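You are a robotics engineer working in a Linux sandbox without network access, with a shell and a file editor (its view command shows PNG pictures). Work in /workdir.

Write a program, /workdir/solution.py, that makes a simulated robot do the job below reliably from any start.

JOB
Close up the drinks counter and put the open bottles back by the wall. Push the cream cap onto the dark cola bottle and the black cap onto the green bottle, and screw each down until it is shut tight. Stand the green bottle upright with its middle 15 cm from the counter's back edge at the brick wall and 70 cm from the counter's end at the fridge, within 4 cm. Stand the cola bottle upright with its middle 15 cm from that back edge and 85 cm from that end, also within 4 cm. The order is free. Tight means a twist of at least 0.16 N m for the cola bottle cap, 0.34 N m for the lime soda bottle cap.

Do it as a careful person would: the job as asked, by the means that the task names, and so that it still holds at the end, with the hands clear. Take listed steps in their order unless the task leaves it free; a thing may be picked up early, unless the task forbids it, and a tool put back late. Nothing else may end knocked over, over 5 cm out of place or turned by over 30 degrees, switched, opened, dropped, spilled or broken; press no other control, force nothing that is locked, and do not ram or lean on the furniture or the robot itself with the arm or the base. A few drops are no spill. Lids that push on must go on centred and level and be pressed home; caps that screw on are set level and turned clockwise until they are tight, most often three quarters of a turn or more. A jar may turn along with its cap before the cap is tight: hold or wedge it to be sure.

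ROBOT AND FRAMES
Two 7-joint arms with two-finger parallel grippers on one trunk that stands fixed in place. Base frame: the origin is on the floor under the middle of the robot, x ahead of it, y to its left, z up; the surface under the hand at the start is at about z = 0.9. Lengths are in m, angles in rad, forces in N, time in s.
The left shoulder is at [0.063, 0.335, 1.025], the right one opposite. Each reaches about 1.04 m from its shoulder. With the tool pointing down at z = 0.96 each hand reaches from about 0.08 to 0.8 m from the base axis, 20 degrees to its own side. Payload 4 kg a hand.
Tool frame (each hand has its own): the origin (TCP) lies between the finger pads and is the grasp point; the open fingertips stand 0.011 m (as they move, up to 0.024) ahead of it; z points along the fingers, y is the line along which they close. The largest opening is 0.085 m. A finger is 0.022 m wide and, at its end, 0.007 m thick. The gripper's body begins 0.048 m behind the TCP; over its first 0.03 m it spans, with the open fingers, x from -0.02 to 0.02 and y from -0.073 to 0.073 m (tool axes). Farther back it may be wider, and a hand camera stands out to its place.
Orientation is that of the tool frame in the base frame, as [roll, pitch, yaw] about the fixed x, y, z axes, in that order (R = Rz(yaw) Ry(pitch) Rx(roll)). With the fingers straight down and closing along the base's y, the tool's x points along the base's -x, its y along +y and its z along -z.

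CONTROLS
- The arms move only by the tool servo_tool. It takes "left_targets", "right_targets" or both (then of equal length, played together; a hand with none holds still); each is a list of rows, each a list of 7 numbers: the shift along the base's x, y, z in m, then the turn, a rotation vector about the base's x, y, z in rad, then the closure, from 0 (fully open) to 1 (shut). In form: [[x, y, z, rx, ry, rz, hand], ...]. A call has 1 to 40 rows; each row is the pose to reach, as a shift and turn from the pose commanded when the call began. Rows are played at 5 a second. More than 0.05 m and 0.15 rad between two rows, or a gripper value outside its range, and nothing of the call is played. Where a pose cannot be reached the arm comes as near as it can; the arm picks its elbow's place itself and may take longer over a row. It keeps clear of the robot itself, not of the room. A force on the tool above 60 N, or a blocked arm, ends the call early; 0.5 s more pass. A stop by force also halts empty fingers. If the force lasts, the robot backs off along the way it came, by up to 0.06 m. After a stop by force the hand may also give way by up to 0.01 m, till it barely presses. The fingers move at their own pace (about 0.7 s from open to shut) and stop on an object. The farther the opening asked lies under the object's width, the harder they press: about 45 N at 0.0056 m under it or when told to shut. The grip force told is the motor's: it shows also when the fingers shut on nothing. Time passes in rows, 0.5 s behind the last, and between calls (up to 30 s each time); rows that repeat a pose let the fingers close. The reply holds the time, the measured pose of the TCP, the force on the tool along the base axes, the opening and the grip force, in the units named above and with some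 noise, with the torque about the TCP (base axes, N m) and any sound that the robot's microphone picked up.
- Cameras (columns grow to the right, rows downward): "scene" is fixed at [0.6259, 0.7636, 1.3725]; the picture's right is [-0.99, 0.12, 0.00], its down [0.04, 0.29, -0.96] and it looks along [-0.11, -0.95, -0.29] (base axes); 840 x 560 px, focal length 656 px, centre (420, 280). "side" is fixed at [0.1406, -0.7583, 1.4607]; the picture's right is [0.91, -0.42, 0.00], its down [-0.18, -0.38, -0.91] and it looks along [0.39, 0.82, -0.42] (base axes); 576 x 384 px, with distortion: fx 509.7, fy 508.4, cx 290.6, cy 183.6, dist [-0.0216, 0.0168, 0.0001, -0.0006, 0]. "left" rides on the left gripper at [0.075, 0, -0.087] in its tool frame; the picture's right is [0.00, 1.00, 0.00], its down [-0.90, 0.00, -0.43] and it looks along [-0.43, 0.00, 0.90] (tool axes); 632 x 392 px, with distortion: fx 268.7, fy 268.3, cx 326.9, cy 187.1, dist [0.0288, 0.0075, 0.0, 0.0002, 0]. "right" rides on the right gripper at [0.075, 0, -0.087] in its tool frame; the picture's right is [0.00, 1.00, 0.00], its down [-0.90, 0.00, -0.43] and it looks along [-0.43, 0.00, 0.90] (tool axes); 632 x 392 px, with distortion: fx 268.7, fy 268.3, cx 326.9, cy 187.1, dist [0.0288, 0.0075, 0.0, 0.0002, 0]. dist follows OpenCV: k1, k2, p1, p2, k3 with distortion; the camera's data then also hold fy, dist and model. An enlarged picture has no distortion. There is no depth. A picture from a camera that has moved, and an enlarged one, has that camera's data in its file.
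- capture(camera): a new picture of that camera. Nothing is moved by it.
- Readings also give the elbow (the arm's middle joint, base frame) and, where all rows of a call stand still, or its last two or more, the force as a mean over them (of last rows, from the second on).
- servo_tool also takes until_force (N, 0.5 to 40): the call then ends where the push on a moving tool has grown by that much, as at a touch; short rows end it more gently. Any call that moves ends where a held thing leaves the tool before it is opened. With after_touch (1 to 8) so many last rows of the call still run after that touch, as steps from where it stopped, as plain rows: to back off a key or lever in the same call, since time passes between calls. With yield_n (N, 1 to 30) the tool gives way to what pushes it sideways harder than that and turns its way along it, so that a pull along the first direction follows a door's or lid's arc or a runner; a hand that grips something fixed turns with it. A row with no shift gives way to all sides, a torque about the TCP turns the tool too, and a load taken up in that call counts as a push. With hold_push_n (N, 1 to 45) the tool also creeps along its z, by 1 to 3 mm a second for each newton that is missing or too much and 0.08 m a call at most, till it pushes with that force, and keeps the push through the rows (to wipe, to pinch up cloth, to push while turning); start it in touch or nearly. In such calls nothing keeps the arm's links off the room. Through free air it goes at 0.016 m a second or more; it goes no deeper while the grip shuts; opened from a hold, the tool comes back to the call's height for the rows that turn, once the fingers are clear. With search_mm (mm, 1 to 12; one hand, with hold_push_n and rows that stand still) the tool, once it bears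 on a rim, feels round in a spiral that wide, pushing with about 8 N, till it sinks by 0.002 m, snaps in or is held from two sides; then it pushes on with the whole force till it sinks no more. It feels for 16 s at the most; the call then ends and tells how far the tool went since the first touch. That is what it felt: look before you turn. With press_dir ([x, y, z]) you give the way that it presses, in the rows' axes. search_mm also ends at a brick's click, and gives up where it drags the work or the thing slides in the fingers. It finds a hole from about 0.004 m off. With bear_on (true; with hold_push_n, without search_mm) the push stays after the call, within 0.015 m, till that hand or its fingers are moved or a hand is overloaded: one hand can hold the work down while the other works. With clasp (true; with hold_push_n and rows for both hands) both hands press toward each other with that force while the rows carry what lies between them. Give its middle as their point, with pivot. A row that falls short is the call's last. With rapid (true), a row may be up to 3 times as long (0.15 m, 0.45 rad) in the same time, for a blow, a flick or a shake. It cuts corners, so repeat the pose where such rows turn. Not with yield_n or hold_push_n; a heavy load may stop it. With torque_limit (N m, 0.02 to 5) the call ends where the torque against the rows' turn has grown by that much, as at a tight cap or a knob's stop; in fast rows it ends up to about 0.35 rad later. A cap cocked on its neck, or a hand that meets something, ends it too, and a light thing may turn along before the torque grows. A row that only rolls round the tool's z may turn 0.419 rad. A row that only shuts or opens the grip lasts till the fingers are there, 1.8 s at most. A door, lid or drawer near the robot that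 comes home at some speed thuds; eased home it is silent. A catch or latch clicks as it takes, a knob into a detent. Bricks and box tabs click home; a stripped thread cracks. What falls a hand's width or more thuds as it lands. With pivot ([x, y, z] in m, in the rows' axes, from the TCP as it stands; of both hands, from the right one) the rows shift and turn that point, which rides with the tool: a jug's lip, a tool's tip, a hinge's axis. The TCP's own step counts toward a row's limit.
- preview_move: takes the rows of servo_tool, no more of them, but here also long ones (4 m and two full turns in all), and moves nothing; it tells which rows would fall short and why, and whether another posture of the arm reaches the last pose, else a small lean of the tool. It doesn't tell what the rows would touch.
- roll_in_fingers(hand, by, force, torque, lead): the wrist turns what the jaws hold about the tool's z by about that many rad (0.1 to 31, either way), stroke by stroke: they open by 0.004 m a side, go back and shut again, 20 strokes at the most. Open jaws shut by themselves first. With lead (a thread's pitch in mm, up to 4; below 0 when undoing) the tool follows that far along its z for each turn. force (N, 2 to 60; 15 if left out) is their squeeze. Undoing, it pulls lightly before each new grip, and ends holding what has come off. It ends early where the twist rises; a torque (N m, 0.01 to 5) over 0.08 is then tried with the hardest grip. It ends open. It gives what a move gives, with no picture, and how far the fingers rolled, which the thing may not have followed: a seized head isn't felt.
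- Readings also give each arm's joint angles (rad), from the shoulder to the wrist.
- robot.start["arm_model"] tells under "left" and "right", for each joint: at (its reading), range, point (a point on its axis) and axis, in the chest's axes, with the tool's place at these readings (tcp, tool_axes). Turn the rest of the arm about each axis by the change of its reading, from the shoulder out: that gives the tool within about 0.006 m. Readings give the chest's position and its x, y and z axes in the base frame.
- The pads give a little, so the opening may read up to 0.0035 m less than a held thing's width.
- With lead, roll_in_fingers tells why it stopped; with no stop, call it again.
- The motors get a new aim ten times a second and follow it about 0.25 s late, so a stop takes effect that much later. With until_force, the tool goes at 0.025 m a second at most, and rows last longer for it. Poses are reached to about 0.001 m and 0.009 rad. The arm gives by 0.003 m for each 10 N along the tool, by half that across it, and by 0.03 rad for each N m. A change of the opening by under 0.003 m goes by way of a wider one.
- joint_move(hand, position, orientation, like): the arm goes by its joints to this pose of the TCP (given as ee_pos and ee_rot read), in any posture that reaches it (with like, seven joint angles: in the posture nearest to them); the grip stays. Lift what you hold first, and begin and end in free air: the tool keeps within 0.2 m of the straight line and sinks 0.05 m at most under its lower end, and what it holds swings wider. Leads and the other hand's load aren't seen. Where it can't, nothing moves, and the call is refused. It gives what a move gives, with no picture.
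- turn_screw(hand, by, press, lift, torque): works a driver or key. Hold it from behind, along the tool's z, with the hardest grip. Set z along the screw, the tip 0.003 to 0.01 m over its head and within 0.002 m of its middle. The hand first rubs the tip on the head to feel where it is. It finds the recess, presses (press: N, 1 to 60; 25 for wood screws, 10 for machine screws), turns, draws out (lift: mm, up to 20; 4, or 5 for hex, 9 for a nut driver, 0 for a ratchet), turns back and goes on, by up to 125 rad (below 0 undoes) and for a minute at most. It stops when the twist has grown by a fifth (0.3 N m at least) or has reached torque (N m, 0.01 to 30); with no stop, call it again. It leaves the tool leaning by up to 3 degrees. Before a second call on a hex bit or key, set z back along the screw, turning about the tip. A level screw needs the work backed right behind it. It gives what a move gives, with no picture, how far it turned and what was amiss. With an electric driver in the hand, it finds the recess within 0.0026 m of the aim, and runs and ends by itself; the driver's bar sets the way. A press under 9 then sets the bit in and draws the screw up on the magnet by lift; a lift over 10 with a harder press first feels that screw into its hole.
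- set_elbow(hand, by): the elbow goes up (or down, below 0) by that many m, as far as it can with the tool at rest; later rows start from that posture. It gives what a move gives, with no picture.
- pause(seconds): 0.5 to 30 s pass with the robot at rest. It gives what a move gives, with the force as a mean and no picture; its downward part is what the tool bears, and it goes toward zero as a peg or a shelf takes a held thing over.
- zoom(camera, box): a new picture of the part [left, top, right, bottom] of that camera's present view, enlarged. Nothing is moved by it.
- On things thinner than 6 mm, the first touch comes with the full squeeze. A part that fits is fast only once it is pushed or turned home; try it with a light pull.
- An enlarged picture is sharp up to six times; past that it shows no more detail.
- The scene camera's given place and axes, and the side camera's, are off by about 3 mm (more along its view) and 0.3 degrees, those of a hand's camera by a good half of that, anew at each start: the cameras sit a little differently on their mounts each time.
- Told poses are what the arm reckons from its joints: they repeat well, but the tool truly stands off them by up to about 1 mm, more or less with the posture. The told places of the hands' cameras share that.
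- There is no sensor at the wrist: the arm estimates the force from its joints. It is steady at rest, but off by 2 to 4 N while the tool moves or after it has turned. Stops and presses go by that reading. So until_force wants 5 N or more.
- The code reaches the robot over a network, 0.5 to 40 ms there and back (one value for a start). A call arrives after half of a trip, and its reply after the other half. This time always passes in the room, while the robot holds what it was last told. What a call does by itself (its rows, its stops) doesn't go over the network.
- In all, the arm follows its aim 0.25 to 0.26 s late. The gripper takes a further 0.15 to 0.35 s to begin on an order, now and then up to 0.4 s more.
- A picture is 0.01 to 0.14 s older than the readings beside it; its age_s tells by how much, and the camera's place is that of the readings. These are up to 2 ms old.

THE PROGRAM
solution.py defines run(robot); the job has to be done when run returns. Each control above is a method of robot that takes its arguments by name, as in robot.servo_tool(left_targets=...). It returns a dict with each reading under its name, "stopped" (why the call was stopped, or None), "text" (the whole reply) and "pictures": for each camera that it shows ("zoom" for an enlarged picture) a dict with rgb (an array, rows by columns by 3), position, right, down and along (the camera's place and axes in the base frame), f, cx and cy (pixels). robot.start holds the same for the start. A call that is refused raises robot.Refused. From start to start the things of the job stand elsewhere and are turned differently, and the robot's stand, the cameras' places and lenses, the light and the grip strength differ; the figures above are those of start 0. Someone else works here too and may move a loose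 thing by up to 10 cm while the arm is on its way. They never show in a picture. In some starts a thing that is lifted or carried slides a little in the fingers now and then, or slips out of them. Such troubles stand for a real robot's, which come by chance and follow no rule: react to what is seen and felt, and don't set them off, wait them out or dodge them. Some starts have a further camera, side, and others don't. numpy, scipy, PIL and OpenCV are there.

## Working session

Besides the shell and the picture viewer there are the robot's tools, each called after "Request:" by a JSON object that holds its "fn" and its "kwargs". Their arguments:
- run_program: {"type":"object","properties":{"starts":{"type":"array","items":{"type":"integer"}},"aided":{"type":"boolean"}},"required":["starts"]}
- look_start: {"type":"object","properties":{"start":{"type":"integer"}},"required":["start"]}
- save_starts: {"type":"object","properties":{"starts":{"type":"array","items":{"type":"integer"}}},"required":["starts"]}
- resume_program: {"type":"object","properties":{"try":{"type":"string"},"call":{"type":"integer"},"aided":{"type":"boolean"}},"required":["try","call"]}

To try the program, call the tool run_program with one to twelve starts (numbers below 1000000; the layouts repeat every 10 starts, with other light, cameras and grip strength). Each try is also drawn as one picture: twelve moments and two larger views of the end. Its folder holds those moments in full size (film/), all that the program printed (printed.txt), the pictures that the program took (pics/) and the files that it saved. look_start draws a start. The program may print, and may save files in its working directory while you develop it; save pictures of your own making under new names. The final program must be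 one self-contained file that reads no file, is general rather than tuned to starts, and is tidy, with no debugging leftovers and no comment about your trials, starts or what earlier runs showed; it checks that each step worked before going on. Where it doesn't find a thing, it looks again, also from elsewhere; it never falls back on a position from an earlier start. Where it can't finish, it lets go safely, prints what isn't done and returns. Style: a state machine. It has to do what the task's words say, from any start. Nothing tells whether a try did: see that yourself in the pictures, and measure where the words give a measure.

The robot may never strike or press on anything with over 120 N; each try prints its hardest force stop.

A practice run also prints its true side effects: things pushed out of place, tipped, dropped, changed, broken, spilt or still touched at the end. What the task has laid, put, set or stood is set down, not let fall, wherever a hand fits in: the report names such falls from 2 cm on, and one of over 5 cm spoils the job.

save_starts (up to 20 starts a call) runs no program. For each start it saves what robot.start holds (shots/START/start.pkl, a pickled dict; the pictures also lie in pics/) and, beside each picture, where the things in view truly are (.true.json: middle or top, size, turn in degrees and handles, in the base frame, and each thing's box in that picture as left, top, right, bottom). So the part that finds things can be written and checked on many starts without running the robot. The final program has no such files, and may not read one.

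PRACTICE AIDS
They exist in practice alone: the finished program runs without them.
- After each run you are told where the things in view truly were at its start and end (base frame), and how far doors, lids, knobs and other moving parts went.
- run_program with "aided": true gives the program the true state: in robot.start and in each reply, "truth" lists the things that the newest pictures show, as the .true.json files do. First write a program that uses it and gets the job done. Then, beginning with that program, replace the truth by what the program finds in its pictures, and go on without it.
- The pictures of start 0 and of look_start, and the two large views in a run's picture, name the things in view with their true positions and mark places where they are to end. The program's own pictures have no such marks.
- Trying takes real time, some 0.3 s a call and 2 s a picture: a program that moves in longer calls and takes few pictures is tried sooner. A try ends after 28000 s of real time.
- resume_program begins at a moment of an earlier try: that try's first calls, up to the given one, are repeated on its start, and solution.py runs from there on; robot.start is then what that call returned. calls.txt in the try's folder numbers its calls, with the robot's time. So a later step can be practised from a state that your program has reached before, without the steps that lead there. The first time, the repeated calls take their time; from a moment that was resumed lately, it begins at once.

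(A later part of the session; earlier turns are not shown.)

```bash
cd /workdir && cat src/a_head.py src/b_view.py
```

```text
"""Cap the two open bottles and stand them by the brick wall.

For each bottle one hand holds the body from the side while the other fetches the cap, sets it
on the neck and screws it down; the holding hand then carries the bottle to its place. Things,
clutter and the counter's edges are found in the hand cameras' pictures. `Job` is the state
machine: each state checks its own result and names the next state.

A hand's pose is written (x, y, z, heading, pitch): the fingers close along a level line, point
along `heading` and dip by `pitch` (DOWN is straight down), with the camera on the upper side.
"""
from dataclasses import dataclass, field, replace

import cv2
import numpy as np
from scipy import ndimage, sparse
from scipy.sparse.csgraph import dijkstra
from scipy.spatial.transform import Rotation

HANDS = ("left", "right")
OTHER = {"left": "right", "right": "left"}
SIDE = {"left": 1.0, "right": -1.0}
DOWN = np.pi / 2
UP = np.array([0.0, 0.0, 1.0])

COUNTER_Z = 0.9
FROM_WALL = 0.15
PLACE_SLACK = 0.018                       # how much of the 4 cm allowed may be used to keep clear of things
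CAP_RADIUS, CAP_HEIGHT = 0.016, 0.015
CAP_SEAT = 0.009                          # how far a loose cap sinks over the neck
RING_RADIUS, RING_DEPTH = 0.014, 0.014    # the band that the cap has left on the neck, under the rim


@dataclass(eq=False)
class Bottle:
    name: str
    cap_name: str
    cap_cue: str            # the colour cue of its cap and of the ring on its neck
    radius: float
    height: float
    from_end: float
    tight_twist: float
    least_score: float      # of its pattern, for it to count as seen
    xy: np.ndarray = None
    cap_xy: np.ndarray = None
    goal: np.ndarray = None
    cap_top: np.ndarray = field(default_factory=UP.copy)    # the way that the loose cap's top faces
    cap_handled: bool = False
    cap_on: bool = False
    tight: bool = False
    takes: dict = field(default_factory=lambda: dict.fromkeys(HANDS, 0))    # how often each hand went for it

    @property
    def in_place(self):
        return self.xy is not None and self.goal is not None and norm(self.xy - self.goal) < 0.022

    @property
    def edge_cue(self):
        """The cue in which the edges of its cap and ring stand out."""
        return "dark" if self.cap_cue == "black" else "yellow"

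    @property
    def cap_on_side(self):
        return abs(self.cap_top[2]) < 0.5

    @property
    def cap_overturned(self):
        return self.cap_top[2] < -0.5

    @property
    def top(self):
        """Its height with the cap set on."""
        return self.height - CAP_SEAT + CAP_HEIGHT


def job_bottles():
    return [Bottle("green bottle", "black cap", "black", 0.0265, 0.196, 0.70, 0.34, 0.22),
            Bottle("cola bottle", "cream cap", "cream", 0.029, 0.175, 0.85, 0.16, 0.17)]


# ---------------------------------------------------------------- geometry

def norm(v):
    return np.linalg.norm(v, axis=-1)


def wrap(angle):
    return (angle + np.pi) % (2 * np.pi) - np.pi


def ramp(value, zero, one):
    return np.clip((value - zero) / (one - zero), 0.0, 1.0)


def along(heading):
    return np.stack([np.cos(heading), np.sin(heading)], axis=-1)


def bearing(v):
    return np.arctan2(v[..., 1], v[..., 0])


def above(xy, height):
    """Points at a height over the counter."""
    xy = np.asarray(xy, float)
    return np.concatenate([xy, np.full(xy.shape[:-1] + (1,), COUNTER_Z + height)], axis=-1)


def mesh(*axes):
    return np.stack(np.meshgrid(*axes, indexing="ij"), axis=-1)


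def square(centre, half, step):
    offsets = np.arange(-half, half + step / 2, step)
    return mesh(centre[0] + offsets, centre[1] + offsets).reshape(-1, 2)


def pose_at(xy, height, heading, pitch):
    """Hand poses with the TCP at a height over the counter."""
    x, y = np.moveaxis(np.asarray(xy, float), -1, 0)
    return np.stack(np.broadcast_arrays(x, y, COUNTER_Z + height, heading, pitch), axis=-1)


def tool_axes(pose):
    """The tool's x, y and z as the columns of a matrix."""
    level = along(pose[..., 3]) @ np.eye(2, 3)
    cos, sin = np.cos(pose[..., 4:]), np.sin(pose[..., 4:])
    x, z = level * sin + UP * cos, level * cos - UP * sin
    return np.stack([x, np.cross(z, x), z], axis=-1)


def beads(a, b, radius, count):
    """A rod as a row of balls (x, y, z, radius)."""
    centres = np.linspace(a, b, count, axis=-2)
    return np.concatenate([centres, np.full(centres.shape[:-1] + (1,), radius)], axis=-1)


def gap_between(balls, others):
    """How far each set of balls stays from one other set."""
    apart = norm(balls[..., None, :3] - others[:, :3]) - balls[..., None, 3] - others[:, 3]
    return apart.min(axis=(-1, -2))


def bottle_balls(bottle, margin=0.0):
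    return np.vstack([beads(above(bottle.xy, 0.015), above(bottle.xy, 0.12), bottle.radius + margin, 7),
                      beads(above(bottle.xy, 0.12), above(bottle.xy, bottle.height - 0.008), 0.019 + margin, 6)])


# ---------------------------------------------------------------- pictures

class View:
    """A picture with its camera, turned into colour cues relative to the counter's own colour."""

    def __init__(self, picture, robot_balls=(), finger_gap=None):
        self.position = np.asarray(picture["position"], float)
        self.axes = np.array([picture["right"], picture["down"], picture["along"]], float)
        self.focal = np.array([picture["f"], picture.get("fy", picture["f"])], float)
        self.centre = np.array([picture["cx"], picture["cy"]], float)
        self.dist = np.asarray(picture.get("dist", np.zeros(5)), float)
        rgb = np.asarray(picture["rgb"], np.float32)
        self.shape = rgb.shape[:2]
        self.past_fingers = ~self._own_fingers(finger_gap)
        self.open = self.past_fingers & ~self.covered_by(robot_balls)
        self.cues = self._cues(rgb / self._counter_colour(rgb))

    def project(self, points):
        local = (np.asarray(points) - self.position) @ self.axes.T
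        depth = np.maximum(local[..., 2], 1e-3)
        x, y = (np.clip(local[..., k] / depth, -3, 3) for k in (0, 1))
        k1, k2, p1, p2, k3 = self.dist
        r2 = x * x + y * y
        gain = 1 + r2 * (k1 + r2 * (k2 + r2 * k3))
        bent = np.stack([x * gain + 2 * p1 * x * y + p2 * (r2 + 2 * x * x),
                         y * gain + 2 * p2 * x * y + p1 * (r2 + 2 * y * y)], axis=-1)
        return np.where(local[..., 2:] > 0.01, self.centre + self.focal * bent, -1e3)

    @staticmethod
    def sample(image, pixels, beyond=0.0):
        """The image's values at these pixels; `beyond` outside it."""
        return ndimage.map_coordinates(image.astype(np.float32), [pixels[..., 1], pixels[..., 0]], order=1, cval=beyond)

    def covered_by(self, balls):
        rows, cols = self.shape
        pixels = mesh(np.arange(0.5, rows, 2), np.arange(0.5, cols, 2))[..., ::-1]
        flat = (pixels - self.centre) / self.focal
        flat = cv2.undistortPoints(flat.reshape(-1, 1, 2), np.eye(3), self.dist).reshape(flat.shape)
        rays = np.dstack([flat, np.ones(flat.shape[:2])]) @ self.axes
        rays /= norm(rays)[..., None]
        covered = np.zeros(rays.shape[:2], bool)
        for ball in balls:
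            to_ball = ball[:3] - self.position
            covered |= rays @ to_ball > np.sqrt(max(to_ball @ to_ball - ball[3] ** 2, 0.0))
        return covered.repeat(2, 0).repeat(2, 1)[:rows, :cols]

    def _own_fingers(self, gap):
        """Where a hand camera sees its own gripper (outline in focal lengths from the centre)."""
        mask = np.zeros(self.shape, np.uint8)
        if gap is not None:
            inner, tip = 4.1 * gap - 0.045, 0.045 + 11 * gap ** 2
            outline = np.array([(inner, tip), (inner + 0.19, tip), (inner + 0.37, tip + 0.25),
                                (inner + 0.56, tip + 0.25), (1.3, 0.55), (1.3, 0.9), (0, 0.9),
                                (0, 0.64), (inner, 0.64)])
            for mirror in (1, -1):
                cv2.fillPoly(mask, [np.int32(self.centre + self.focal * outline * (mirror, 1))], 1)
        return mask > 0

    def _counter_colour(self, rgb):
        spots = self.project(above(mesh(np.arange(0.26, 0.98, 0.01), np.arange(-0.42, 0.5, 0.01)), 0.0))
        spots = np.int32(spots[self.sample(self.open, spots) > 0.99])
        smooth = cv2.blur(rgb, (5, 5))
        colours = smooth[spots[:, 1], spots[:, 0]] if len(spots) > 100 else smooth[self.open]
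        grey = colours[np.ptp(colours, axis=1) < 0.22 * colours.max(axis=1)]
        grey = grey if len(grey) > 30 else colours
        return np.median(grey[grey.sum(1) >= np.percentile(grey.sum(1), 30)], axis=0) + 1e-3

    @staticmethod
    def _cues(rgb):
        r, g, b = cv2.split(cv2.GaussianBlur(rgb, (0, 0), 0.7))
        light = (r + g + b) / 3
        level = light + 0.04
        green = ramp((g - np.maximum(r, b)) / level, 0.08, 0.25) * ramp((r - b) / level, 0.0, 0.15)
        warmth = (r - b) / level
        cream = (ramp(warmth, 0.03, 0.22) * ramp(warmth, 0.75, 0.55) * ramp(light, 0.15, 0.3)
                 * ramp(np.abs((r - g) / level - 0.06), 0.2, 0.12))
        teal = ramp((np.minimum(g, b) - r) / level, 0.1, 0.3) * ramp((b - g) / level, 0.25, 0.1)
        tint = np.maximum(np.abs(r - g), np.abs(b - g))
        plain = ramp(tint, 0.2, 0.1)
        widen = np.ones((5, 5), np.uint8)
        return {"light": light, "dark": -g, "warmth": warmth, "yellow": 4 * (r - b), "tint": tint,
                "green": green, "cream": cream,
                "black": ramp(light, 0.55, 0.25) * plain, "dim": ramp(light, 0.85, 0.5) * plain,
                "by cream": cv2.dilate(cream, widen), "by teal": cv2.dilate(teal, widen, iterations=2)}


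@dataclass
class Pattern:
    """How a round thing looks, as tests (cue, wanted, floor, points). The points are (across, away, up)
    from its foot as a camera sees it; a test that fails wholly multiplies the score by `floor`."""
    tests: list
    cover: tuple = ()       # discs (height, radius) that hide the wanted colours under them
    body: tuple = ()        # discs through which the surroundings can't be seen


def loop(radius, height, start=0.0, stop=2 * np.pi, count=12):
    angles = start + (np.arange(count) + 0.5) * (stop - start) / count
    return np.column_stack([radius * along(angles), np.full(count, height)])


def near_side(radius, heights, spread=0.9, count=4):
    return np.vstack([loop(radius, h, -DOWN - spread, -DOWN + spread, count) for h in heights])


def flanks(offset, heights):
    return np.array([(side * offset, 0.0, h) for h in heights for side in (-1, 1)])


def bottle_pattern(bottle):
    r = bottle.radius
    if bottle.cap_cue == "black":
        tests = [("green", True, 0.0, flanks(0.75 * r, np.linspace(0.02, 0.11, 6))),
                 ("green", True, 0.3, flanks(0.009, [0.13, 0.145, 0.16])),
                 ("green", True, 0.5, near_side(0.65 * r, [0.005])),
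                 ("green", False, 0.2, flanks(1.35 * r, np.linspace(0.01, 0.11, 5))),
                 ("green", False, 0.5, near_side(1.25 * r, [0.0])),
                 ("green", False, 0.5, loop(0.022, bottle.height + 0.004, 0.8, 2.3, 3))]
    else:
        tests = [("black", True, 0.0, near_side(0.8 * r, [0.118, 0.128], 1.9, 6)),
                 ("dim", True, 0.3, near_side(0.8 * r, [0.01, 0.03, 0.05], 1.5)),
                 ("dim", True, 0.6, near_side(0.7 * r, [0.004])),
                 ("by teal", True, 0.4, near_side(r, [0.078, 0.096], 1.3, 5)),
                 ("by cream", True, 0.5, loop(0.014, bottle.height - 0.013, count=8)),
                 ("black", False, 0.0, flanks(1.35 * r, np.linspace(0.04, 0.125, 5))),
                 ("black", False, 0.6, near_side(1.4 * r, [0.0]))]
    body = ((0.06, r), (0.115, r))
    if not bottle.cap_on:
        return Pattern(tests, (), body)
    tests.append((bottle.cap_cue, True, 0.4, loop(0.013, bottle.top - 0.003)))
    return Pattern(tests, ((bottle.top - 0.008, CAP_RADIUS),), body)


def cap_pattern(bottle):
    inside = np.vstack([loop(0.011, CAP_HEIGHT, 0, np.pi, 5), loop(0.011, 0.003, np.pi, 2 * np.pi, 5),
                        loop(0.004, CAP_HEIGHT - 0.004, count=3)])
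    quarters = [loop(0.025, CAP_HEIGHT * (k < 2), k * DOWN, (k + 1) * DOWN, 4) for k in range(4)]
    return Pattern([(bottle.cap_cue, True, 0.0, inside)] + [(bottle.cap_cue, False, 0.25, q) for q in quarters])


def facing(view, places, points):
    """Pattern points in the base frame for each place, turned towards the view's camera."""
    away = along(bearing(places - view.position[:2]))[:, None]
    across = away[..., ::-1] * (1, -1)
    flat = places[:, None] + points[:, :1] * across + points[:, 1:2] * away
    return above(flat, 0.0) + points[:, 2:] * UP


def crosses(view, places, points, height, radius):
    """Whether the lines of sight through these points cross a disc at that height over each place."""
    rays = view.position - points
    crossing = points + rays * (COUNTER_Z + height - points[..., 2:]) / (rays[..., 2:] + 1e-9)
    return norm(crossing[..., :2] - places[:, None]) < radius + 0.001


def pattern_scores(views, masks, pattern, places):
    score = np.ones(len(places))
    for cue, wanted, floor, offsets in pattern.tests:
        met, seen = np.zeros(len(places)), np.zeros(len(places))
        for view, mask in zip(views, masks):
            points = facing(view, places, offsets)
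            pixels = view.project(points)
            shown = view.sample(mask, pixels)
            for height, radius in pattern.cover if wanted else pattern.body:
                if not wanted or offsets[:, 2].max() < height - 0.012:
                    shown *= ~crosses(view, places, points, height, radius)
            value = view.sample(view.cues[cue], pixels)
            met += (shown * (value if wanted else 1 - value)).mean(1)
            seen += shown.mean(1)
        unseen = 0.0 if wanted and floor == 0 else 0.6
        score *= floor + (1 - floor) * (met + 0.1 * unseen) / (seen + 0.1)
    return score


def search(views, pattern, centre, half, hidden_by=()):
    """The place within `half` of `centre` where the views agree best with the pattern, and its score."""
    masks = [view.open & ~view.covered_by(hidden_by) for view in views]
    places = square(centre, half, 0.006)
    first = pattern_scores(views, masks, replace(pattern, tests=pattern.tests[:1]), places)
    places = places[first >= min(0.2, first.max())]
    best = places[pattern_scores(views, masks, pattern, places).argmax()]
    places = square(best, 0.012, 0.0015)
    scores = pattern_scores(views, masks, pattern, places)
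    weights = np.maximum(scores - 0.9 * scores.max(), 0) + 1e-12
    return weights @ places / weights.sum(), scores.max()


def wears_cap(views, bottle):
    top = np.vstack([loop(radius, bottle.top - 0.002) for radius in (0.004, 0.009, 0.013)])
    return search(views, Pattern([(bottle.cap_cue, True, 0.0, top)]), bottle.xy, 0.0)[1] > 0.6


def edge_contrast(view, cue, places, inside, outside, unseen=0.0):
    """For each place, how much stronger the cue is on the points `inside` than on those `outside`."""
    on, off = (view.sample(view.cues[cue], view.project(facing(view, places, points)), np.nan)
               for points in (inside, outside))
    return np.nan_to_num(np.arcsinh((on - off) / 0.1), nan=unseen).mean(axis=1)


def fit_edge(view, bottle, inside, outside, guess, half):
    """The place within `half` of the guess where these edges fit best, and their contrast there."""
    for half, step in ((half, 0.0007), (0.0007, 0.0001)):
        places = square(guess, half, step)
        contrast = edge_contrast(view, bottle.edge_cue, places, inside, outside)
        guess = places[contrast.argmax()]
    return guess, contrast.max()


def fit_outline(view, bottle, inside, outside, guess, half):
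    """As fit_edge, allowing for a camera that shows things a little larger or smaller than it tells."""
    guess, _ = fit_edge(view, bottle, inside, outside, guess, half)
    middle = inside[:, 2].mean() * UP
    fits = [fit_edge(view, bottle, middle + (inside - middle) * size, middle + (outside - middle) * size, guess, 0.0028)
            for size in np.arange(0.92, 1.07, 0.01)]
    return max(fits, key=lambda fit: fit[1])


def cap_outline(foot, spread=DOWN):
    """Points just inside and just outside the outline of a cap whose lower edge is at the height
    `foot`: the arcs, `spread` to either side, that face the camera and that face away from it."""
    return [np.vstack([loop(radius, foot + CAP_HEIGHT, DOWN - spread, DOWN + spread, 30),
                       loop(radius, foot, -DOWN - spread, -DOWN + spread, 30)])
            for radius in (CAP_RADIUS - 0.0007, CAP_RADIUS + 0.0007)]


def fit_cap(view, bottle, guess):
    """Fits the cap that lies on the counter."""
    return fit_outline(view, bottle, *cap_outline(0.0), guess, 0.007)[0]


def fit_fallen_cap(view, bottle, guess):
    """Where a fallen cap lies, flat or on its side, and the way that its top faces."""
    sight = above(guess, 0.01) - view.position
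    to_base = Rotation.from_rotvec((bearing(sight) - DOWN) * UP)
    cos, sin = along(np.linspace(0, 2 * np.pi, 60, endpoint=False)).T[..., None]
    fits = []
    for axis in (UP, *loop(1.0, 0.0, np.pi, 2 * np.pi, 24)):
        side = np.cross(axis, to_base.inv().apply(sight))
        spokes = (cos * side + sin * np.cross(side, axis)) / norm(side)
        middle = UP * (CAP_HEIGHT / 2 if axis is UP else CAP_RADIUS)
        outline = [middle + (CAP_RADIUS + margin) * spokes + (CAP_HEIGHT / 2 + margin) * np.clip(3 * sin, -1, 1) * axis
                   for margin in (-0.0008, 0.0008)]
        xy, contrast = fit_edge(view, bottle, *outline, guess, 0.014)
        rings = [facing(view, xy[None], middle + CAP_HEIGHT / 2 * axis + r * spokes) for r in (0.0105, 0.0138)]
        inner, rim = (np.median(view.sample(view.cues["light"], view.project(ring))) for ring in rings)
        hollow = inner < (0.42 if bottle.cap_cue == "black" else 0.75) * rim
        fits.append((contrast, xy, to_base.apply(-axis if hollow else axis)))
    return max(fits, key=lambda fit: fit[0])[1:]


def fit_neck(view, bottle, half=0.016):
    """Fits the ring on the bottle's neck, or the cap where that is on."""
    if bottle.cap_on:
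        return fit_outline(view, bottle, *cap_outline(bottle.height - CAP_SEAT - 0.002), bottle.xy, half)
    inside, inner, outer = (loop(RING_RADIUS + offset, bottle.height - RING_DEPTH, count=48)
                            for offset in (0.0, -0.0035, 0.0035))
    return fit_outline(view, bottle, np.vstack([inside, inside]), np.vstack([inner, outer]), bottle.xy, half)


def fit_held_cap(view, bottle, pose, foot):
    """Where a held cap seems to be: its shift along the tool's x and y, and how much higher than `foot`."""
    rises = np.arange(-0.016, 0.0161, 0.001)
    fits = [fit_edge(view, bottle, *cap_outline(foot + rise, 1.2), pose[:2], 0.012) for rise in rises]
    best = int(np.argmax([contrast for _, contrast in fits]))
    return np.append((fits[best][0] - pose[:2]) @ tool_axes(pose)[:2, :2], rises[best])


def held_bottle_edges(bottle, margin):
    """For each cue, points just outside the edges that a held bottle shows to the hand's camera,
    or just inside them with a margin under 0."""
    def outline(heights, radii, count):
        return np.vstack([near_side(np.interp(h, heights, radii) + margin, [h], 2.6, 2)
                          for h in np.linspace(heights[0], heights[-1], count)])

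    if bottle.cap_cue == "black":
        return {"green": outline((0.01, 0.107, 0.125, 0.17), (0.026, 0.026, 0.0195, 0.0145), 27)}
    stripes = [h + side * 0.0027 * (margin < 0) for h in (0.073, 0.108) for side in (-1, 1)]
    ring = bottle.height - RING_DEPTH - 0.001
    return {"dark": np.vstack([outline((0.112, 0.122, 0.128), (0.0275, 0.027, 0.0252), 9),
                               near_side(0.028, stripes, 1.1, 6)]),
            "yellow": np.vstack([outline((ring + 0.001, ring + 0.003), (CAP_RADIUS, CAP_RADIUS), 4),
                                 near_side(CAP_RADIUS, [ring - margin], 1.2, 8)])}


def fit_lean(view, bottle, pose):
    """By how much a bottle that rests on the counter leans away from the hand that holds it at this pose;
    0 unless a lean fits clearly better than none."""
    inside, outside = (held_bottle_edges(bottle, margin) for margin in (-0.001, 0.001))
    shifts = mesh(np.arange(-0.014, 0.0161, 0.001), np.arange(-0.005, 0.0051, 0.001)).reshape(-1, 2)
    places, fits = pose[:2] + shifts @ along(pose[3] + np.array([0.0, DOWN])), []
    for lean, rise in mesh(np.arange(-0.7, 0.71, 0.05), np.linspace(-0.003, 0.003, 5)).reshape(-1, 2):
        turn, height = Rotation.from_rotvec((-lean, 0, 0)), rise + 0.8 * bottle.radius * abs(np.sin(lean))
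        foot = (0.0, (COUNTER_Z + height - pose[2]) * np.tan(lean), height)
        contrast = sum(edge_contrast(view, cue, places, turn.apply(inside[cue]) + foot,
                                     turn.apply(outside[cue]) + foot, unseen=1.15) for cue in inside)
        fits.append((contrast.max(), lean))
    (contrast, lean), (upright, _) = max(fits), max(fit for fit in fits if abs(fit[1]) < 0.12)
    note("lean", lean, contrast, upright)
    return lean if contrast > upright + 0.2 else 0.0
```

```bash
cd /workdir && cat src/c_counter.py src/d_arms.py
```

```text
# ---------------------------------------------------------------- the counter

def find_wall(first, second):
    """The brick wall as (distance, heading of its normal): the plane on which two views show
    the same joints. None if they agree on none."""
    def joints(view):
        light = np.log(view.cues["light"] + 0.05)
        return cv2.GaussianBlur(light, (0, 0), 1.5)

    pictures = [(view, joints(view)) for view in (first, second)]
    patch = mesh(np.arange(-0.5, 0.4, 0.005), np.arange(0.13, 0.32, 0.005))

    def agreement(distance, heading):
        flat = distance * along(heading) + patch[..., :1] * along(heading + DOWN)
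        points = above(flat, 0.0) + patch[..., 1:] * UP
        slopes, shown = [], True
        for view, picture in pictures:
            pixels = view.project(points)
            shown = shown & ndimage.binary_erosion(view.sample(view.open, pixels) > 0.99)
            slopes.append(np.clip(np.gradient(view.sample(picture, pixels), axis=0), -0.08, 0.08))
        if shown.sum() < 600:
            return 0.0
        return np.corrcoef(slopes[0][shown], slopes[1][shown])[0, 1]

    guesses = mesh(np.arange(0.8, 1.35, 0.008), np.arange(-0.2, 0.21, 0.04)).reshape(-1, 2)
    best = max(guesses, key=lambda guess: agreement(*guess))
    guesses = best + mesh(np.arange(-0.01, 0.011, 0.002), np.arange(-0.04, 0.041, 0.005)).reshape(-1, 2)
    best = max(guesses, key=lambda guess: agreement(*guess))
    return best if agreement(*best) > 0.5 else None


def find_end(views, wall):
    """How far along the wall the counter ends at the fridge: a straight step, square to the wall
    and at the counter's height in two views, from the light top to something darker or bluer."""
    distance, heading = wall
    depths, lengths = distance - np.arange(0.04, 0.58, 0.004), np.arange(-1.2, -0.4, 0.002)
    grid = mesh(depths, lengths)
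    points = above(grid[..., :1] * along(heading) + grid[..., 1:] * along(heading + DOWN), 0.0)
    support = []
    for view in views:
        pixels = view.project(points)
        light, warmth, tint = (ndimage.uniform_filter(view.sample(view.cues[cue], pixels), (5, 2))
                               for cue in ("light", "warmth", "tint"))
        tone = np.log(light + 0.05) + 1.5 * warmth
        step = np.roll(tone, -3, 1) - np.roll(tone, 3, 1)
        top = (light > 0.4) & (tint < 0.1) & (view.sample(view.open, pixels) > 0.99)
        even = ndimage.maximum_filter1d(tone, 12, 1) - ndimage.minimum_filter1d(tone, 12, 1) < 0.2
        inside = np.roll(ndimage.minimum_filter1d(top, 12, 1) & even, -10, 1)
        outside = np.roll(view.sample(view.open, pixels) > 0.99, 6, 1)
        edge = ramp(step, 0.08, 0.25) * inside * outside * (step >= ndimage.maximum_filter1d(step, 9, 1))
        edge = ndimage.minimum_filter1d(ndimage.maximum_filter1d(edge, 5, 1), 6, 0)
        support.append(ndimage.gaussian_filter1d(edge.sum(0) * 0.004, 1.5))
    support = np.sort(support, axis=0)
    shared = np.sqrt(support[-1] * support[-2])
    return lengths[shared.argmax()] if shared.max() > 0.03 else None


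CELL = 0.01
CLUTTER_HEIGHT = 0.2
FLOOR_PLAN = mesh(np.arange(-0.1, 1.3, CELL), np.arange(-0.9, 0.9, CELL))


def bare_counter(view):
    """The pixels that show nothing but counter: large, even, colourless areas."""
    light = np.log(cv2.GaussianBlur(view.cues["light"], (0, 0), 0.8) + 0.05)
    slope = np.hypot(*np.gradient(light))
    even = ((slope < 0.045) & (view.cues["light"] > 0.4) & view.open
            & (cv2.blur(view.cues["tint"], (3, 3)) < 0.09))
    labels, count = ndimage.label(ndimage.binary_erosion(even, iterations=2))
    sizes = np.bincount(labels.ravel(), minlength=count + 1)
    sizes[0] = 0
    return ndimage.binary_dilation((sizes > max(0.3 * sizes.max(), 1))[labels], iterations=3)


def find_front(views, wall):
    """How far from the robot, towards the wall, the counter begins."""
    depths = np.arange(0.0, 0.5, CELL)
    grid = mesh(depths, np.arange(-0.3, 0.3, CELL))
    points = above(grid[..., :1] * along(wall[1]) + grid[..., 1:] * along(wall[1] + DOWN), 0.0)
    share = np.any([view.sample(bare_counter(view), view.project(points)) > 0.5 for view in views], axis=0).mean(1)
    return depths[np.argmax(share > 0.6 * share.max())]


def find_clutter(views, known_balls, wall, front):
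    """The cells of the floor plan where something else may stand: every view that looks through the
    air above them shows something other than bare counter, or, higher up, something coloured."""
    masks = [view.open & ~view.covered_by(known_balls) for view in views]
    bare = [bare_counter(view) for view in views]
    colourless = [cv2.dilate(view.cues["tint"], np.ones((5, 5), np.uint8)) < 0.22 for view in views]

    def filled(height, empty, least_views):
        points = above(FLOOR_PLAN, height)
        free, seen = (np.zeros(FLOOR_PLAN.shape[:2], int) for _ in range(2))
        for view, mask, nothing in zip(views, masks, empty):
            pixels = view.project(points)
            behind = points + (points - view.position) * height / (view.position[2] - COUNTER_Z - height)
            free += view.sample(nothing & view.open, pixels) > 0.5
            seen += (view.sample(mask, pixels) > 0.99) & (behind[..., :2] @ along(wall[1]) > front + 0.02)
        return (seen >= least_views) & (free == 0)

    clutter = ndimage.binary_opening(filled(0.04, bare, 1))
    clutter |= filled(0.08, bare, 1) & ndimage.binary_dilation(clutter, iterations=2)
    for height in np.arange(0.11, CLUTTER_HEIGHT, 0.015):
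        clutter |= filled(height, colourless, 2)
    return ndimage.binary_dilation(clutter) | (FLOOR_PLAN @ along(wall[1]) > wall[0] - 0.03)


def find_clear_lids(views, known_balls):
    """Cells of the floor plan under flat, clear, round things, of which only a faint rim shows."""
    step = 0.0025
    spots = mesh(np.arange(0.1, 1.1, step), np.arange(-0.7, 0.7, step))
    total, count = np.zeros(spots.shape[:2]), np.zeros(spots.shape[:2])
    for view in views:
        pixels = view.project(above(spots, 0.005))
        light = cv2.GaussianBlur(view.sample(np.log(view.cues["light"] + 0.05), pixels), (0, 0), 0.7)
        ridge = cv2.blur(ndimage.grey_closing(light, 5) - ndimage.grey_opening(light, 5), (3, 3)) + 1e-3
        shown = view.sample(view.open & ~view.covered_by(known_balls), pixels) > 0.99
        shown = ndimage.binary_erosion(shown & (norm(spots - view.position[:2]) < 0.45), iterations=4)
        if shown.any():
            total += shown * np.log(ridge / np.median(ridge[shown]))
            count += shown
    lines = np.clip(total / np.maximum(count, 1), -0.3, 0.8)
    covered = np.zeros(FLOOR_PLAN.shape[:2], bool)
    reach = norm(mesh(*[np.arange(-36, 37) * step] * 2))
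    for radius in np.arange(0.04, 0.071, step):
        rim, inner, outer = (np.abs(reach - radius - offset) < step for offset in (0.0, -0.014, 0.014))
        rim, inner, outer = (cv2.filter2D(lines, -1, band / band.sum()) for band in (rim, inner, outer))
        for centre in spots[rim - np.maximum(inner, outer) > 0.38]:
            if norm(known_balls[:, :2] - centre).min(initial=1.0) > radius + 0.01:
                covered |= norm(FLOOR_PLAN - centre) < radius + 0.005
    return covered


class Counter:
    """The counter top: its edges, and the things on it that are no part of the job."""

    def __init__(self, wall, end, front, clutter, lids):
        self.wall, self.end, self.front = wall, end, front
        self.to_clutter = self._distances(clutter)
        self.to_lids = self._distances(clutter | lids)

    @staticmethod
    def _distances(cells):
        return CELL * (ndimage.distance_transform_edt(~cells) - ndimage.distance_transform_edt(cells))

    @staticmethod
    def _look_up(distances, xy):
        index = np.moveaxis((xy - FLOOR_PLAN[0, 0]) / CELL, -1, 0)
        return ndimage.map_coordinates(distances, index, order=1, mode="nearest")

    def place(self, from_end):
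        """The place by the wall that is asked for, or a little aside of it if the hand needs the room."""
        distance, heading = self.wall
        asked = (distance - FROM_WALL) * along(heading) + (self.end + from_end) * along(heading + DOWN)
        spots = square(asked, PLACE_SLACK, 0.003)
        room = np.minimum(self._look_up(self.to_clutter, spots - 0.015 * along(heading)), 0.085)
        aside = norm(spots - asked)
        return spots[np.argmax(room - 0.3 * aside - (aside > PLACE_SLACK))]

    def room(self, balls, bottles):
        """How far each set of balls stays from the clutter and from these bottles."""
        xy, height, radius = balls[..., :2], balls[..., 2] - COUNTER_Z, balls[..., 3]
        room = np.maximum(self._look_up(self.to_clutter, xy), height - CLUTTER_HEIGHT)
        for bottle in bottles:
            room = np.minimum(room, np.maximum(norm(xy - bottle.xy) - bottle.radius, height - bottle.top))
        return (room - radius).min(axis=-1)

    def bare_around(self, xy):
        """How far the counter's top is bare around these spots."""
        return np.minimum(self._look_up(self.to_lids, xy), xy @ along(self.wall[1]) - self.front)


# ---------------------------------------------------------------- the arms

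WIDEST = 0.085
ROWS_PER_SECOND = 5


class Hitch(Exception):
    """A step did not come out as it should."""


class Arm:
    """One arm's geometry, with the elbow kept up."""

    def __init__(self, hand, start):
        model = start["arm_model"][hand]
        chest, chest_axes = np.array(start["chest position"]), np.array(start["chest axes"])
        self.zero = np.array(model["at"])
        self.limits = np.array(model["range"]).T
        self.points = chest + np.array(model["point"]) @ chest_axes
        self.axes = np.array(model["axis"]) @ chest_axes
        self.tcp = chest + np.array(model["tcp"]) @ chest_axes
        self.tool = (np.array(model["tool_axes"]) @ chest_axes).T
        self.shoulder = self.points[1]
        self.upper_arm, self.forearm, self.hand = norm(np.diff([*self.points[1::2], self.tcp], axis=0))

    def wrist(self, pose):
        return pose[..., :3] - self.hand * tool_axes(pose)[..., 2]

    def elbow(self, pose):
        reach = self.wrist(pose) - self.shoulder
        length = norm(reach)[..., None]
        out = reach / length
        up = UP - out * out[..., 2:]
        part = (self.upper_arm ** 2 - self.forearm ** 2 + length ** 2) / (2 * length)
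        rise = np.sqrt(np.maximum(self.upper_arm ** 2 - part ** 2, 0.0))
        return self.shoulder + part * out + rise * up / (norm(up)[..., None] + 1e-9)

    def twist(self, pose):
        """How far the hand's heading is turned from the line of the arm."""
        return wrap(pose[..., 3] - bearing(self.wrist(pose) - self.shoulder))

    def unwound(self, pose):
        """The same pose, with the heading counted as the wrist has to turn to it."""
        return np.array([*pose[:3], bearing(self.wrist(pose) - self.shoulder) + self.twist(pose), pose[4]])

    def ease(self, pose):
        """1 for poses well inside the joints' range and away from a straight wrist, 0 at the limit."""
        wrist = self.wrist(pose)
        reach = norm(wrist - self.shoulder)
        straight = np.sum((wrist - self.elbow(pose)) * tool_axes(pose)[..., 2], axis=-1) / self.forearm
        bend = np.arccos(np.clip(straight, -1, 1))
        spare_twist = np.where(pose[..., 4] > 1.0, 2.9, 2.4) - np.abs(self.twist(pose))
        off_other_shoulder = norm(wrist[..., :2] - self.shoulder[:2] * (1, -1))
        return np.min([ramp(reach, 0.26, 0.31), ramp(reach, 0.7, 0.65), ramp(bend, 0.25, 0.45),
                       ramp(bend, 1.99, 1.85), ramp(spare_twist, 0.0, 0.3), ramp(wrist[..., 0], 0.1, 0.16),
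                       ramp(off_other_shoulder, 0.2, 0.3)], axis=0)

    def balls(self, pose, gap=WIDEST, elbow=None):
        """Balls that enclose the fingers, the hand with its camera, and the arm."""
        finger = [(0, gap / 2 + 0.004, 0.005, 0.012), (0, gap / 2 + 0.008, -0.018, 0.016),
                  (0, gap / 4 + 0.03, -0.045, 0.022), (0, 0.046, -0.075, 0.028)]
        body = [(0.077, 0, -0.1, 0.033), (0.05, 0, -0.16, 0.048)]
        local = np.vstack([finger, np.multiply(finger, (1, -1, 1, 1)), body,
                           beads((0, 0, -0.1), (0, 0, -self.hand), 0.05, 6)])
        centres = pose[..., None, :3] + local[:, :3] @ np.swapaxes(tool_axes(pose), -1, -2)
        radii = np.broadcast_to(local[:, 3:], centres.shape[:-1] + (1,))
        elbow = self.elbow(pose) if elbow is None else np.asarray(elbow)
        return np.concatenate([np.concatenate([centres, radii], axis=-1), beads(self.wrist(pose), elbow, 0.06, 6),
                               beads(elbow, self.shoulder, 0.065, 7)], axis=-2)

    def _forward(self, angles):
        turn, shift, points, axes = np.eye(3), np.zeros(3), [], []
        turns = Rotation.from_rotvec(self.axes * (angles - self.zero)[:, None]).as_matrix()
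        for point, axis, joint in zip(self.points, self.axes, turns):
            points.append(turn @ point + shift)
            axes.append(turn @ axis)
            shift, turn = shift + turn @ (point - joint @ point), turn @ joint
        return turn @ self.tcp + shift, turn @ self.tool, np.array(points), np.array(axes)

    def posture(self, pose):
        """Joint angles for the pose: the upper arm untwisted, the wrist of a level hand bent upward."""
        swivel, found = bearing(self.wrist(pose) - self.shoulder) * self.axes[0, 2], []
        for wrist in ((0, 1.5, 0), (0, 1.5, 2), (0, 1.5, -2), (0, -1, 0), (1.5, -1.3, 0), (-1.5, -1.3, 0)):
            angles = np.array([swivel, 0.5, 0.0, 1.6, *wrist])
            for _ in range(40):
                tcp, tool, points, axes = self._forward(angles)
                error = np.append(pose[:3] - tcp, Rotation.from_matrix(tool_axes(pose) @ tool.T).as_rotvec())
                if norm(error) < 1e-3:
                    found.append(angles)
                    break
                jacobian = np.vstack([np.cross(axes, tcp - points).T, axes.T]) * (np.arange(7) != 2)
                step = jacobian.T @ np.linalg.solve(jacobian @ jacobian.T + 1e-3 * np.eye(6), error)
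                angles = np.clip(angles + step / max(1.0, 2 * np.abs(step).max()), *self.limits)
        if not found:
            raise Hitch("a pose is out of reach")
        level = pose[4] < 0.2
        return min(found, key=lambda angles: angles[5] if level else abs(angles[4]))


class Hands:
    """The robot's controls, in terms of hand poses; every free move is checked to have arrived."""

    def __init__(self, robot):
        self.robot = robot
        self.reading = robot.start
        self.arm = {hand: Arm(hand, robot.start) for hand in HANDS}
        self.closure = dict.fromkeys(HANDS, 0.0)

    def call(self, control, **arguments):
        try:
            self.reading = getattr(self.robot, control)(**arguments)
        except self.robot.Refused as refusal:
            raise Hitch(f"{control} was refused: {refusal}") from None
        return self.reading

    def read(self, hand, name):
        return np.array(self.reading[f"{hand}_{name}"], float)

    def gap(self, hand):
        return float(self.read(hand, "finger_gap"))

    def tool(self, hand):
        return Rotation.from_euler("xyz", self.read(hand, "ee_rot")).as_matrix()

    def pose(self, hand):
        x, y, z = self.tool(hand).T
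        heading, pitch = bearing(y) + DOWN, np.arctan2(-z[2], x[2])
        return self.arm[hand].unwound(np.array([*self.read(hand, "ee_pos"), heading, pitch]))

    def balls(self, hand):
        return self.arm[hand].balls(self.pose(hand), self.gap(hand), self.read(hand, "elbow"))

    def look(self, hand):
        picture = self.robot.capture(camera=hand)["pictures"][hand]
        return View(picture, self.balls(OTHER[hand]) + (0, 0, 0, 0.004), self.gap(hand))

    def play(self, hand, moves, **guards):
        """Rows of (shift, turn) from the present pose. Returns why they were stopped, or None."""
        rows = [[*map(float, move), self.closure[hand]] for move in moves]
        return self.call("servo_tool", **{f"{hand}_targets": rows}, **guards)["stopped"]

    def grip(self, hand, gap):
        self.closure[hand] = float(1 - gap / WIDEST)
        self.play(hand, np.zeros((2, 6)))

    def glide(self, hand, *poses, speed=0.2, spin=0.65):
        """Along straight lines through the poses, starting and stopping gently."""
        self._follow(hand, poses, speed, spin)
        if norm(self.read(hand, "ee_pos") - poses[-1][:3]) > 0.004:
            self._follow(hand, poses[-1:], 0.05, spin)
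        self._check_arrival(hand, poses[-1])

    def swing(self, hand, pose):
        """By the joints, high over the counter, into the arm's usual posture."""
        arm, now = self.arm[hand], self.pose(hand)
        if abs(pose[4] - now[4]) > 1.1:
            self.swing(hand, (now + arm.unwound(pose)) / 2)
        orientation = Rotation.from_matrix(tool_axes(pose)).as_euler("xyz")
        self.call("joint_move", hand=hand, position=pose[:3].tolist(), orientation=orientation.tolist(),
                  like=arm.posture(pose).tolist())
        self._check_arrival(hand, pose)

    def raise_elbow(self, hand):
        sunk = self.arm[hand].elbow(self.pose(hand))[2] - self.read(hand, "elbow")[2]
        if sunk > 0.004:
            self.call("set_elbow", hand=hand, by=float(sunk))

    def feel_down(self, hand, depth, force=6.0):
        """Slowly down by `depth` at most. Tells whether the hand or its load came to bear on something."""
        steps = np.linspace(0, -depth, min(int(depth / 0.001), 38) + 2)[1:]
        return self.play(hand, np.outer(steps, (0, 0, 1, 0, 0, 0)), until_force=force) is not None

    def _follow(self, hand, poses, speed, spin):
        way = np.array([self.pose(hand)] + [self.arm[hand].unwound(pose) for pose in poses])
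        steps = np.diff(way, axis=0)
        times = np.append(0.0, np.cumsum(np.maximum(norm(steps[:, :3]) / speed, norm(steps[:, 3:]) / spin) + 1e-6))
        count = int(np.ceil(times[-1] * ROWS_PER_SECOND)) + 2
        paces = np.minimum(np.minimum(np.arange(count), np.arange(count)[::-1]) + 1, 3)
        ticks = np.cumsum(paces) / paces.sum() * times[-1]
        rows = np.column_stack([np.interp(ticks, times, column) for column in way.T])
        position, tool = way[0, :3], self.tool(hand)
        while len(rows):
            turns = Rotation.from_matrix(tool_axes(rows[:40]) @ tool.T).as_rotvec()
            count = int(np.cumprod(norm(turns) < 2.9).sum())
            stopped = self.play(hand, np.hstack([rows[:count, :3] - position, turns[:count]]))
            if stopped:
                raise Hitch(f"the {hand} hand was stopped: {stopped}")
            position, tool, rows = rows[count - 1, :3], tool_axes(rows[count - 1]), rows[count:]

    def _check_arrival(self, hand, pose):
        turn = Rotation.from_matrix(tool_axes(pose) @ self.tool(hand).T).magnitude()
        if norm(self.read(hand, "ee_pos") - pose[:3]) > 0.008 or turn > 0.06:
            raise Hitch(f"the {hand} hand fell short of its pose")
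```

```bash
cd /workdir && cat src/e_plan.py
```

```text
# ---------------------------------------------------------------- planning

HOLD_HEIGHT, HOLD_PITCH = 0.07, 0.12      # how a bottle is held from the side
STANDOFF = 0.06                           # how far before a bottle the open hand comes down
CAP_GRIP_HEIGHT, CAP_OPENING = 0.025, 0.056
LEANT_BACK, LEANT_AHEAD = 2.16, 0.6       # pitches a quarter turn apart, to tip a cap
OVER_BOTTLES = 0.25
NO_WAY = (np.inf, None)


def holding(spot, back=0.0, height=HOLD_HEIGHT):
    """The pose of a hand that holds a bottle at spot = (x, y, heading), or stands back from it."""
    return pose_at(spot[..., :2] - back * along(spot[..., 2]), height, spot[..., 2], HOLD_PITCH)


def hovering(arm, spot):
    """The pose, clear over the bottles, from which the open hand comes down before the spot."""
    dipped = holding(spot, STANDOFF, 0.3)
    raised = dipped - (0, 0, 0, 0, 0.17)
    return np.where((arm.ease(dipped) >= arm.ease(raised))[..., None], dipped, raised)


def over(arm, xy, height, heading):
    """The pose of a hand that points down at xy, drawn in as far as its reach at that height asks."""
    out = xy - arm.shoulder[:2]
    reach = np.sqrt(0.69 ** 2 - (COUNTER_Z + height + arm.hand - arm.shoulder[2]) ** 2)
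    return pose_at(arm.shoulder[:2] + out * min(1.0, reach / norm(out)), height, heading, DOWN)


def crowding(room, enough):
    return ramp(room, enough, 0.0) ** 2


class Routes:
    """The ways along which one hand can carry a bottle just over the counter, on a lattice of
    spots (x, y, heading). A way costs more the nearer it passes to things and to the arm's limits."""

    STEP, TURN = 0.02, 0.15

    def __init__(self, arm, counter, bottles, bottle, caps):
        self.arm, self.counter, self.bottle = arm, counter, bottle
        self.others = [other for other in bottles if other is not bottle]
        x, y = bottle.xy % self.STEP
        lattice = mesh(x + np.arange(0.12, 1.1, self.STEP), y + np.arange(-0.6, 0.6, self.STEP),
                       np.arange(-2.4, 2.41, self.TURN))
        usable = arm.ease(holding(lattice)) > 0
        spots = lattice[usable]
        room = self._room(spots)
        for cap_xy in caps:
            room = np.minimum(room, norm(spots[:, :2] - cap_xy) - bottle.radius - CAP_RADIUS + 0.008)
        usable[usable] = room > 0.003
        self.spots, room = lattice[usable], room[room > 0.003]
        toll = (1 + 20 * crowding(room, 0.05) + 3 * crowding(arm.ease(holding(self.spots)), 1.0)
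                + 8 * crowding(counter.bare_around(self.spots[:, :2]) - bottle.radius, 0.03))
        self.graph = self._link(usable, toll)

    def _room(self, spots, back=0.0):
        room = self.counter.room(self.arm.balls(holding(spots, back)), self.others)
        body = beads(above(spots[:, :2], 0.0), above(spots[:, :2], 0.0), self.bottle.radius - 0.005, 1)
        return np.minimum(room, self.counter.room(body, self.others))

    def _link(self, usable, toll):
        number = np.full(usable.shape, -1)
        number[usable] = np.arange(len(toll))
        number = np.pad(number, 1, constant_values=-1)
        cells, links = np.argwhere(usable) + 1, []
        for step in mesh(*[(-1, 0, 1)] * 3).reshape(-1, 3)[:13]:
            ends = number[tuple((cells + step).T)]
            starts, ends = np.flatnonzero(ends >= 0), ends[ends >= 0]
            length = norm(step * (self.STEP, self.STEP, 0.15 * self.TURN))
            links.append((length * (toll[starts] + toll[ends]) / 2, starts, ends))
        costs, starts, ends = map(np.concatenate, zip(*links))
        return sparse.csr_matrix((costs, (starts, ends)), shape=(len(toll) + 1,) * 2)

    def at(self, spot):
        """Entry costs for a hand that already holds the bottle at this spot."""
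        apart = norm((self.spots - spot) / (self.STEP, self.STEP, self.TURN))
        return np.where(apart < 1.5, apart, np.inf)

    def doors(self, xy):
        """Entry costs of the spots next to xy with whose heading the open hand can come to a bottle there."""
        costs = np.full(len(self.spots), np.inf)
        apart = norm(self.spots[:, :2] - xy)
        here = apart < 1.45 * self.STEP
        spots = self.spots[here]
        spots[:, :2] = xy
        room = np.min([self._room(spots, back) for back in (0.0, STANDOFF / 2, STANDOFF)], axis=0)
        ease = np.minimum(self.arm.ease(holding(spots, STANDOFF)), 2 * self.arm.ease(hovering(self.arm, spots)))
        toll = 2 * crowding(room, 0.06) + 0.5 * crowding(ease, 1.0) + 10 * apart[here]
        costs[here] = np.where((room > 0.005) & (ease > 0), toll, np.inf)
        return costs

    def spread(self, entry_costs):
        """The cost of every spot from the entries, and each spot's predecessor on the way there."""
        entries, source = np.flatnonzero(np.isfinite(entry_costs)), len(self.spots)
        links = sparse.csr_matrix((entry_costs[entries] + 1e-6, (np.full(len(entries), source), entries)),
                                  shape=self.graph.shape)
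        costs, before = dijkstra(self.graph + links, directed=False, indices=source, return_predecessors=True)
        return costs[:-1], before

    def way(self, before, last):
        chain = [last]
        while before[chain[-1]] < len(self.spots):
            chain.append(before[chain[-1]])
        way = self.spots[chain[::-1]]
        for _ in range(2):
            way[1:-1] = (way[:-2] + 2 * way[1:-1] + way[2:]) / 4
        return way

    def _cheapest(self, costs, before):
        return (costs.min(), self.way(before, costs.argmin())) if np.isfinite(costs).any() else NO_WAY

    def to_goal(self, entry_costs):
        """(cost, way) to the bottle's goal."""
        costs, before = self.spread(entry_costs)
        cost, way = self._cheapest(costs + self.doors(self.bottle.goal), before)
        if way is not None:
            way[-1, :2] = self.bottle.goal
        return cost, way

    def to_work_spot(self, entry_costs, capper):
        """(cost, way) to a spot where the other arm can fetch the cap and screw it on."""
        cap_xy, xy = self.bottle.cap_xy, self.spots[:, :2]
        costs, before = self.spread(entry_costs)
        ease = capper.ease(pose_at(xy, OVER_BOTTLES + 0.01, bearing(xy - capper.shoulder[:2]), DOWN))
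        space = np.min([self.counter.bare_around(xy) - 0.035, self._room(self.spots, STANDOFF) - 0.005]
                       + [norm(xy - other.xy) - 0.1 for other in self.others], axis=0)
        own_ease = self.arm.ease(np.array([holding(self.spots, STANDOFF), hovering(self.arm, self.spots)])).min(axis=0)
        onward = np.minimum(self.spread(self.doors(self.bottle.goal))[0], 4.0)
        costs = costs + onward + crowding(space, 0.05) + 0.5 * crowding(ease, 1.0) + 0.3 * crowding(own_ease, 0.5)
        costs += 2 * crowding(xy[:, 0] - self.counter.front, 0.14)
        costs[(ease <= 0) | (space <= 0) | (own_ease <= 0)] = np.inf
        if cap_xy is None:
            return self._cheapest(costs, before)
        pitch = LEANT_BACK if self.bottle.cap_overturned else DOWN
        most_room = cap_grasp(capper, self.counter, self.others, cap_xy, pitch=pitch)[1]
        holders = self.arm.balls(holding(self.spots), 2 * self.bottle.radius)
        off_cap = norm(holders[..., :2] - cap_xy).min(axis=1) - 0.1
        arms_crossed = (xy[:, 1] - cap_xy[1]) * np.sign(capper.shoulder[1])
        costs += crowding(off_cap, 0.06) + 1.5 * ramp(arms_crossed, 0.0, 0.3)
        costs[(off_cap < 0) | (most_room <= 0.008) | (cap_xy[0] < self.counter.front)] = np.inf
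        best, least = None, np.inf
        ranked = np.argsort(costs)
        for index in np.append(ranked[:100], ranked[100:10000:13]):
            if costs[index] + 5 * crowding(most_room, 0.05) >= least:
                break
            bottles = self.others + [replace(self.bottle, xy=xy[index])]
            room = cap_grasp(capper, self.counter, bottles, cap_xy, holders[index], pitch)[1]
            cost = costs[index] + 5 * crowding(room, 0.05)
            if room > 0.008 and cost < least:
                best, least = index, cost
        return NO_WAY if best is None else (least, self.way(before, best))

    def to_open_space(self, entry_costs, things):
        """(cost, way) to a spot between the arms that is far from all these places."""
        costs, before = self.spread(entry_costs)
        xy = self.spots[:, :2]
        space = np.min([self.counter.bare_around(xy) + 0.1] + [norm(xy - thing) for thing in things], axis=0)
        return self._cheapest(costs + 20 * crowding(space, 0.2) + 4 * norm(xy - (0.58, 0.0)), before)


def cap_grasp(arm, counter, bottles, cap_xy, holder_balls=None, pitch=DOWN, headings=None):
    """The heading with which the hand best comes down to a cap and pitches there, and the room that this leaves."""
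    if headings is None:
        headings = bearing(cap_xy - arm.shoulder[:2]) + np.arange(2.6, -2.7, -0.4)
    poses = np.array([pose_at(cap_xy, height, headings, dip) for height in (CAP_GRIP_HEIGHT, 0.065)
                      for dip in {DOWN, (DOWN + pitch) / 2, pitch}]
                     + [over(arm, cap_xy, height, headings) for height in (0.15, OVER_BOTTLES)])
    balls = arm.balls(poses, CAP_OPENING)
    room = counter.room(balls, bottles)
    if holder_balls is not None:
        room = np.minimum(room, gap_between(balls, holder_balls) - 0.015)
    room = np.minimum(room, 0.1 * arm.ease(poses)).min(axis=0)
    best = np.argmax(np.minimum(room, 0.05) - 0.0008 * np.arange(len(room)))
    return headings[best], room[best]
```

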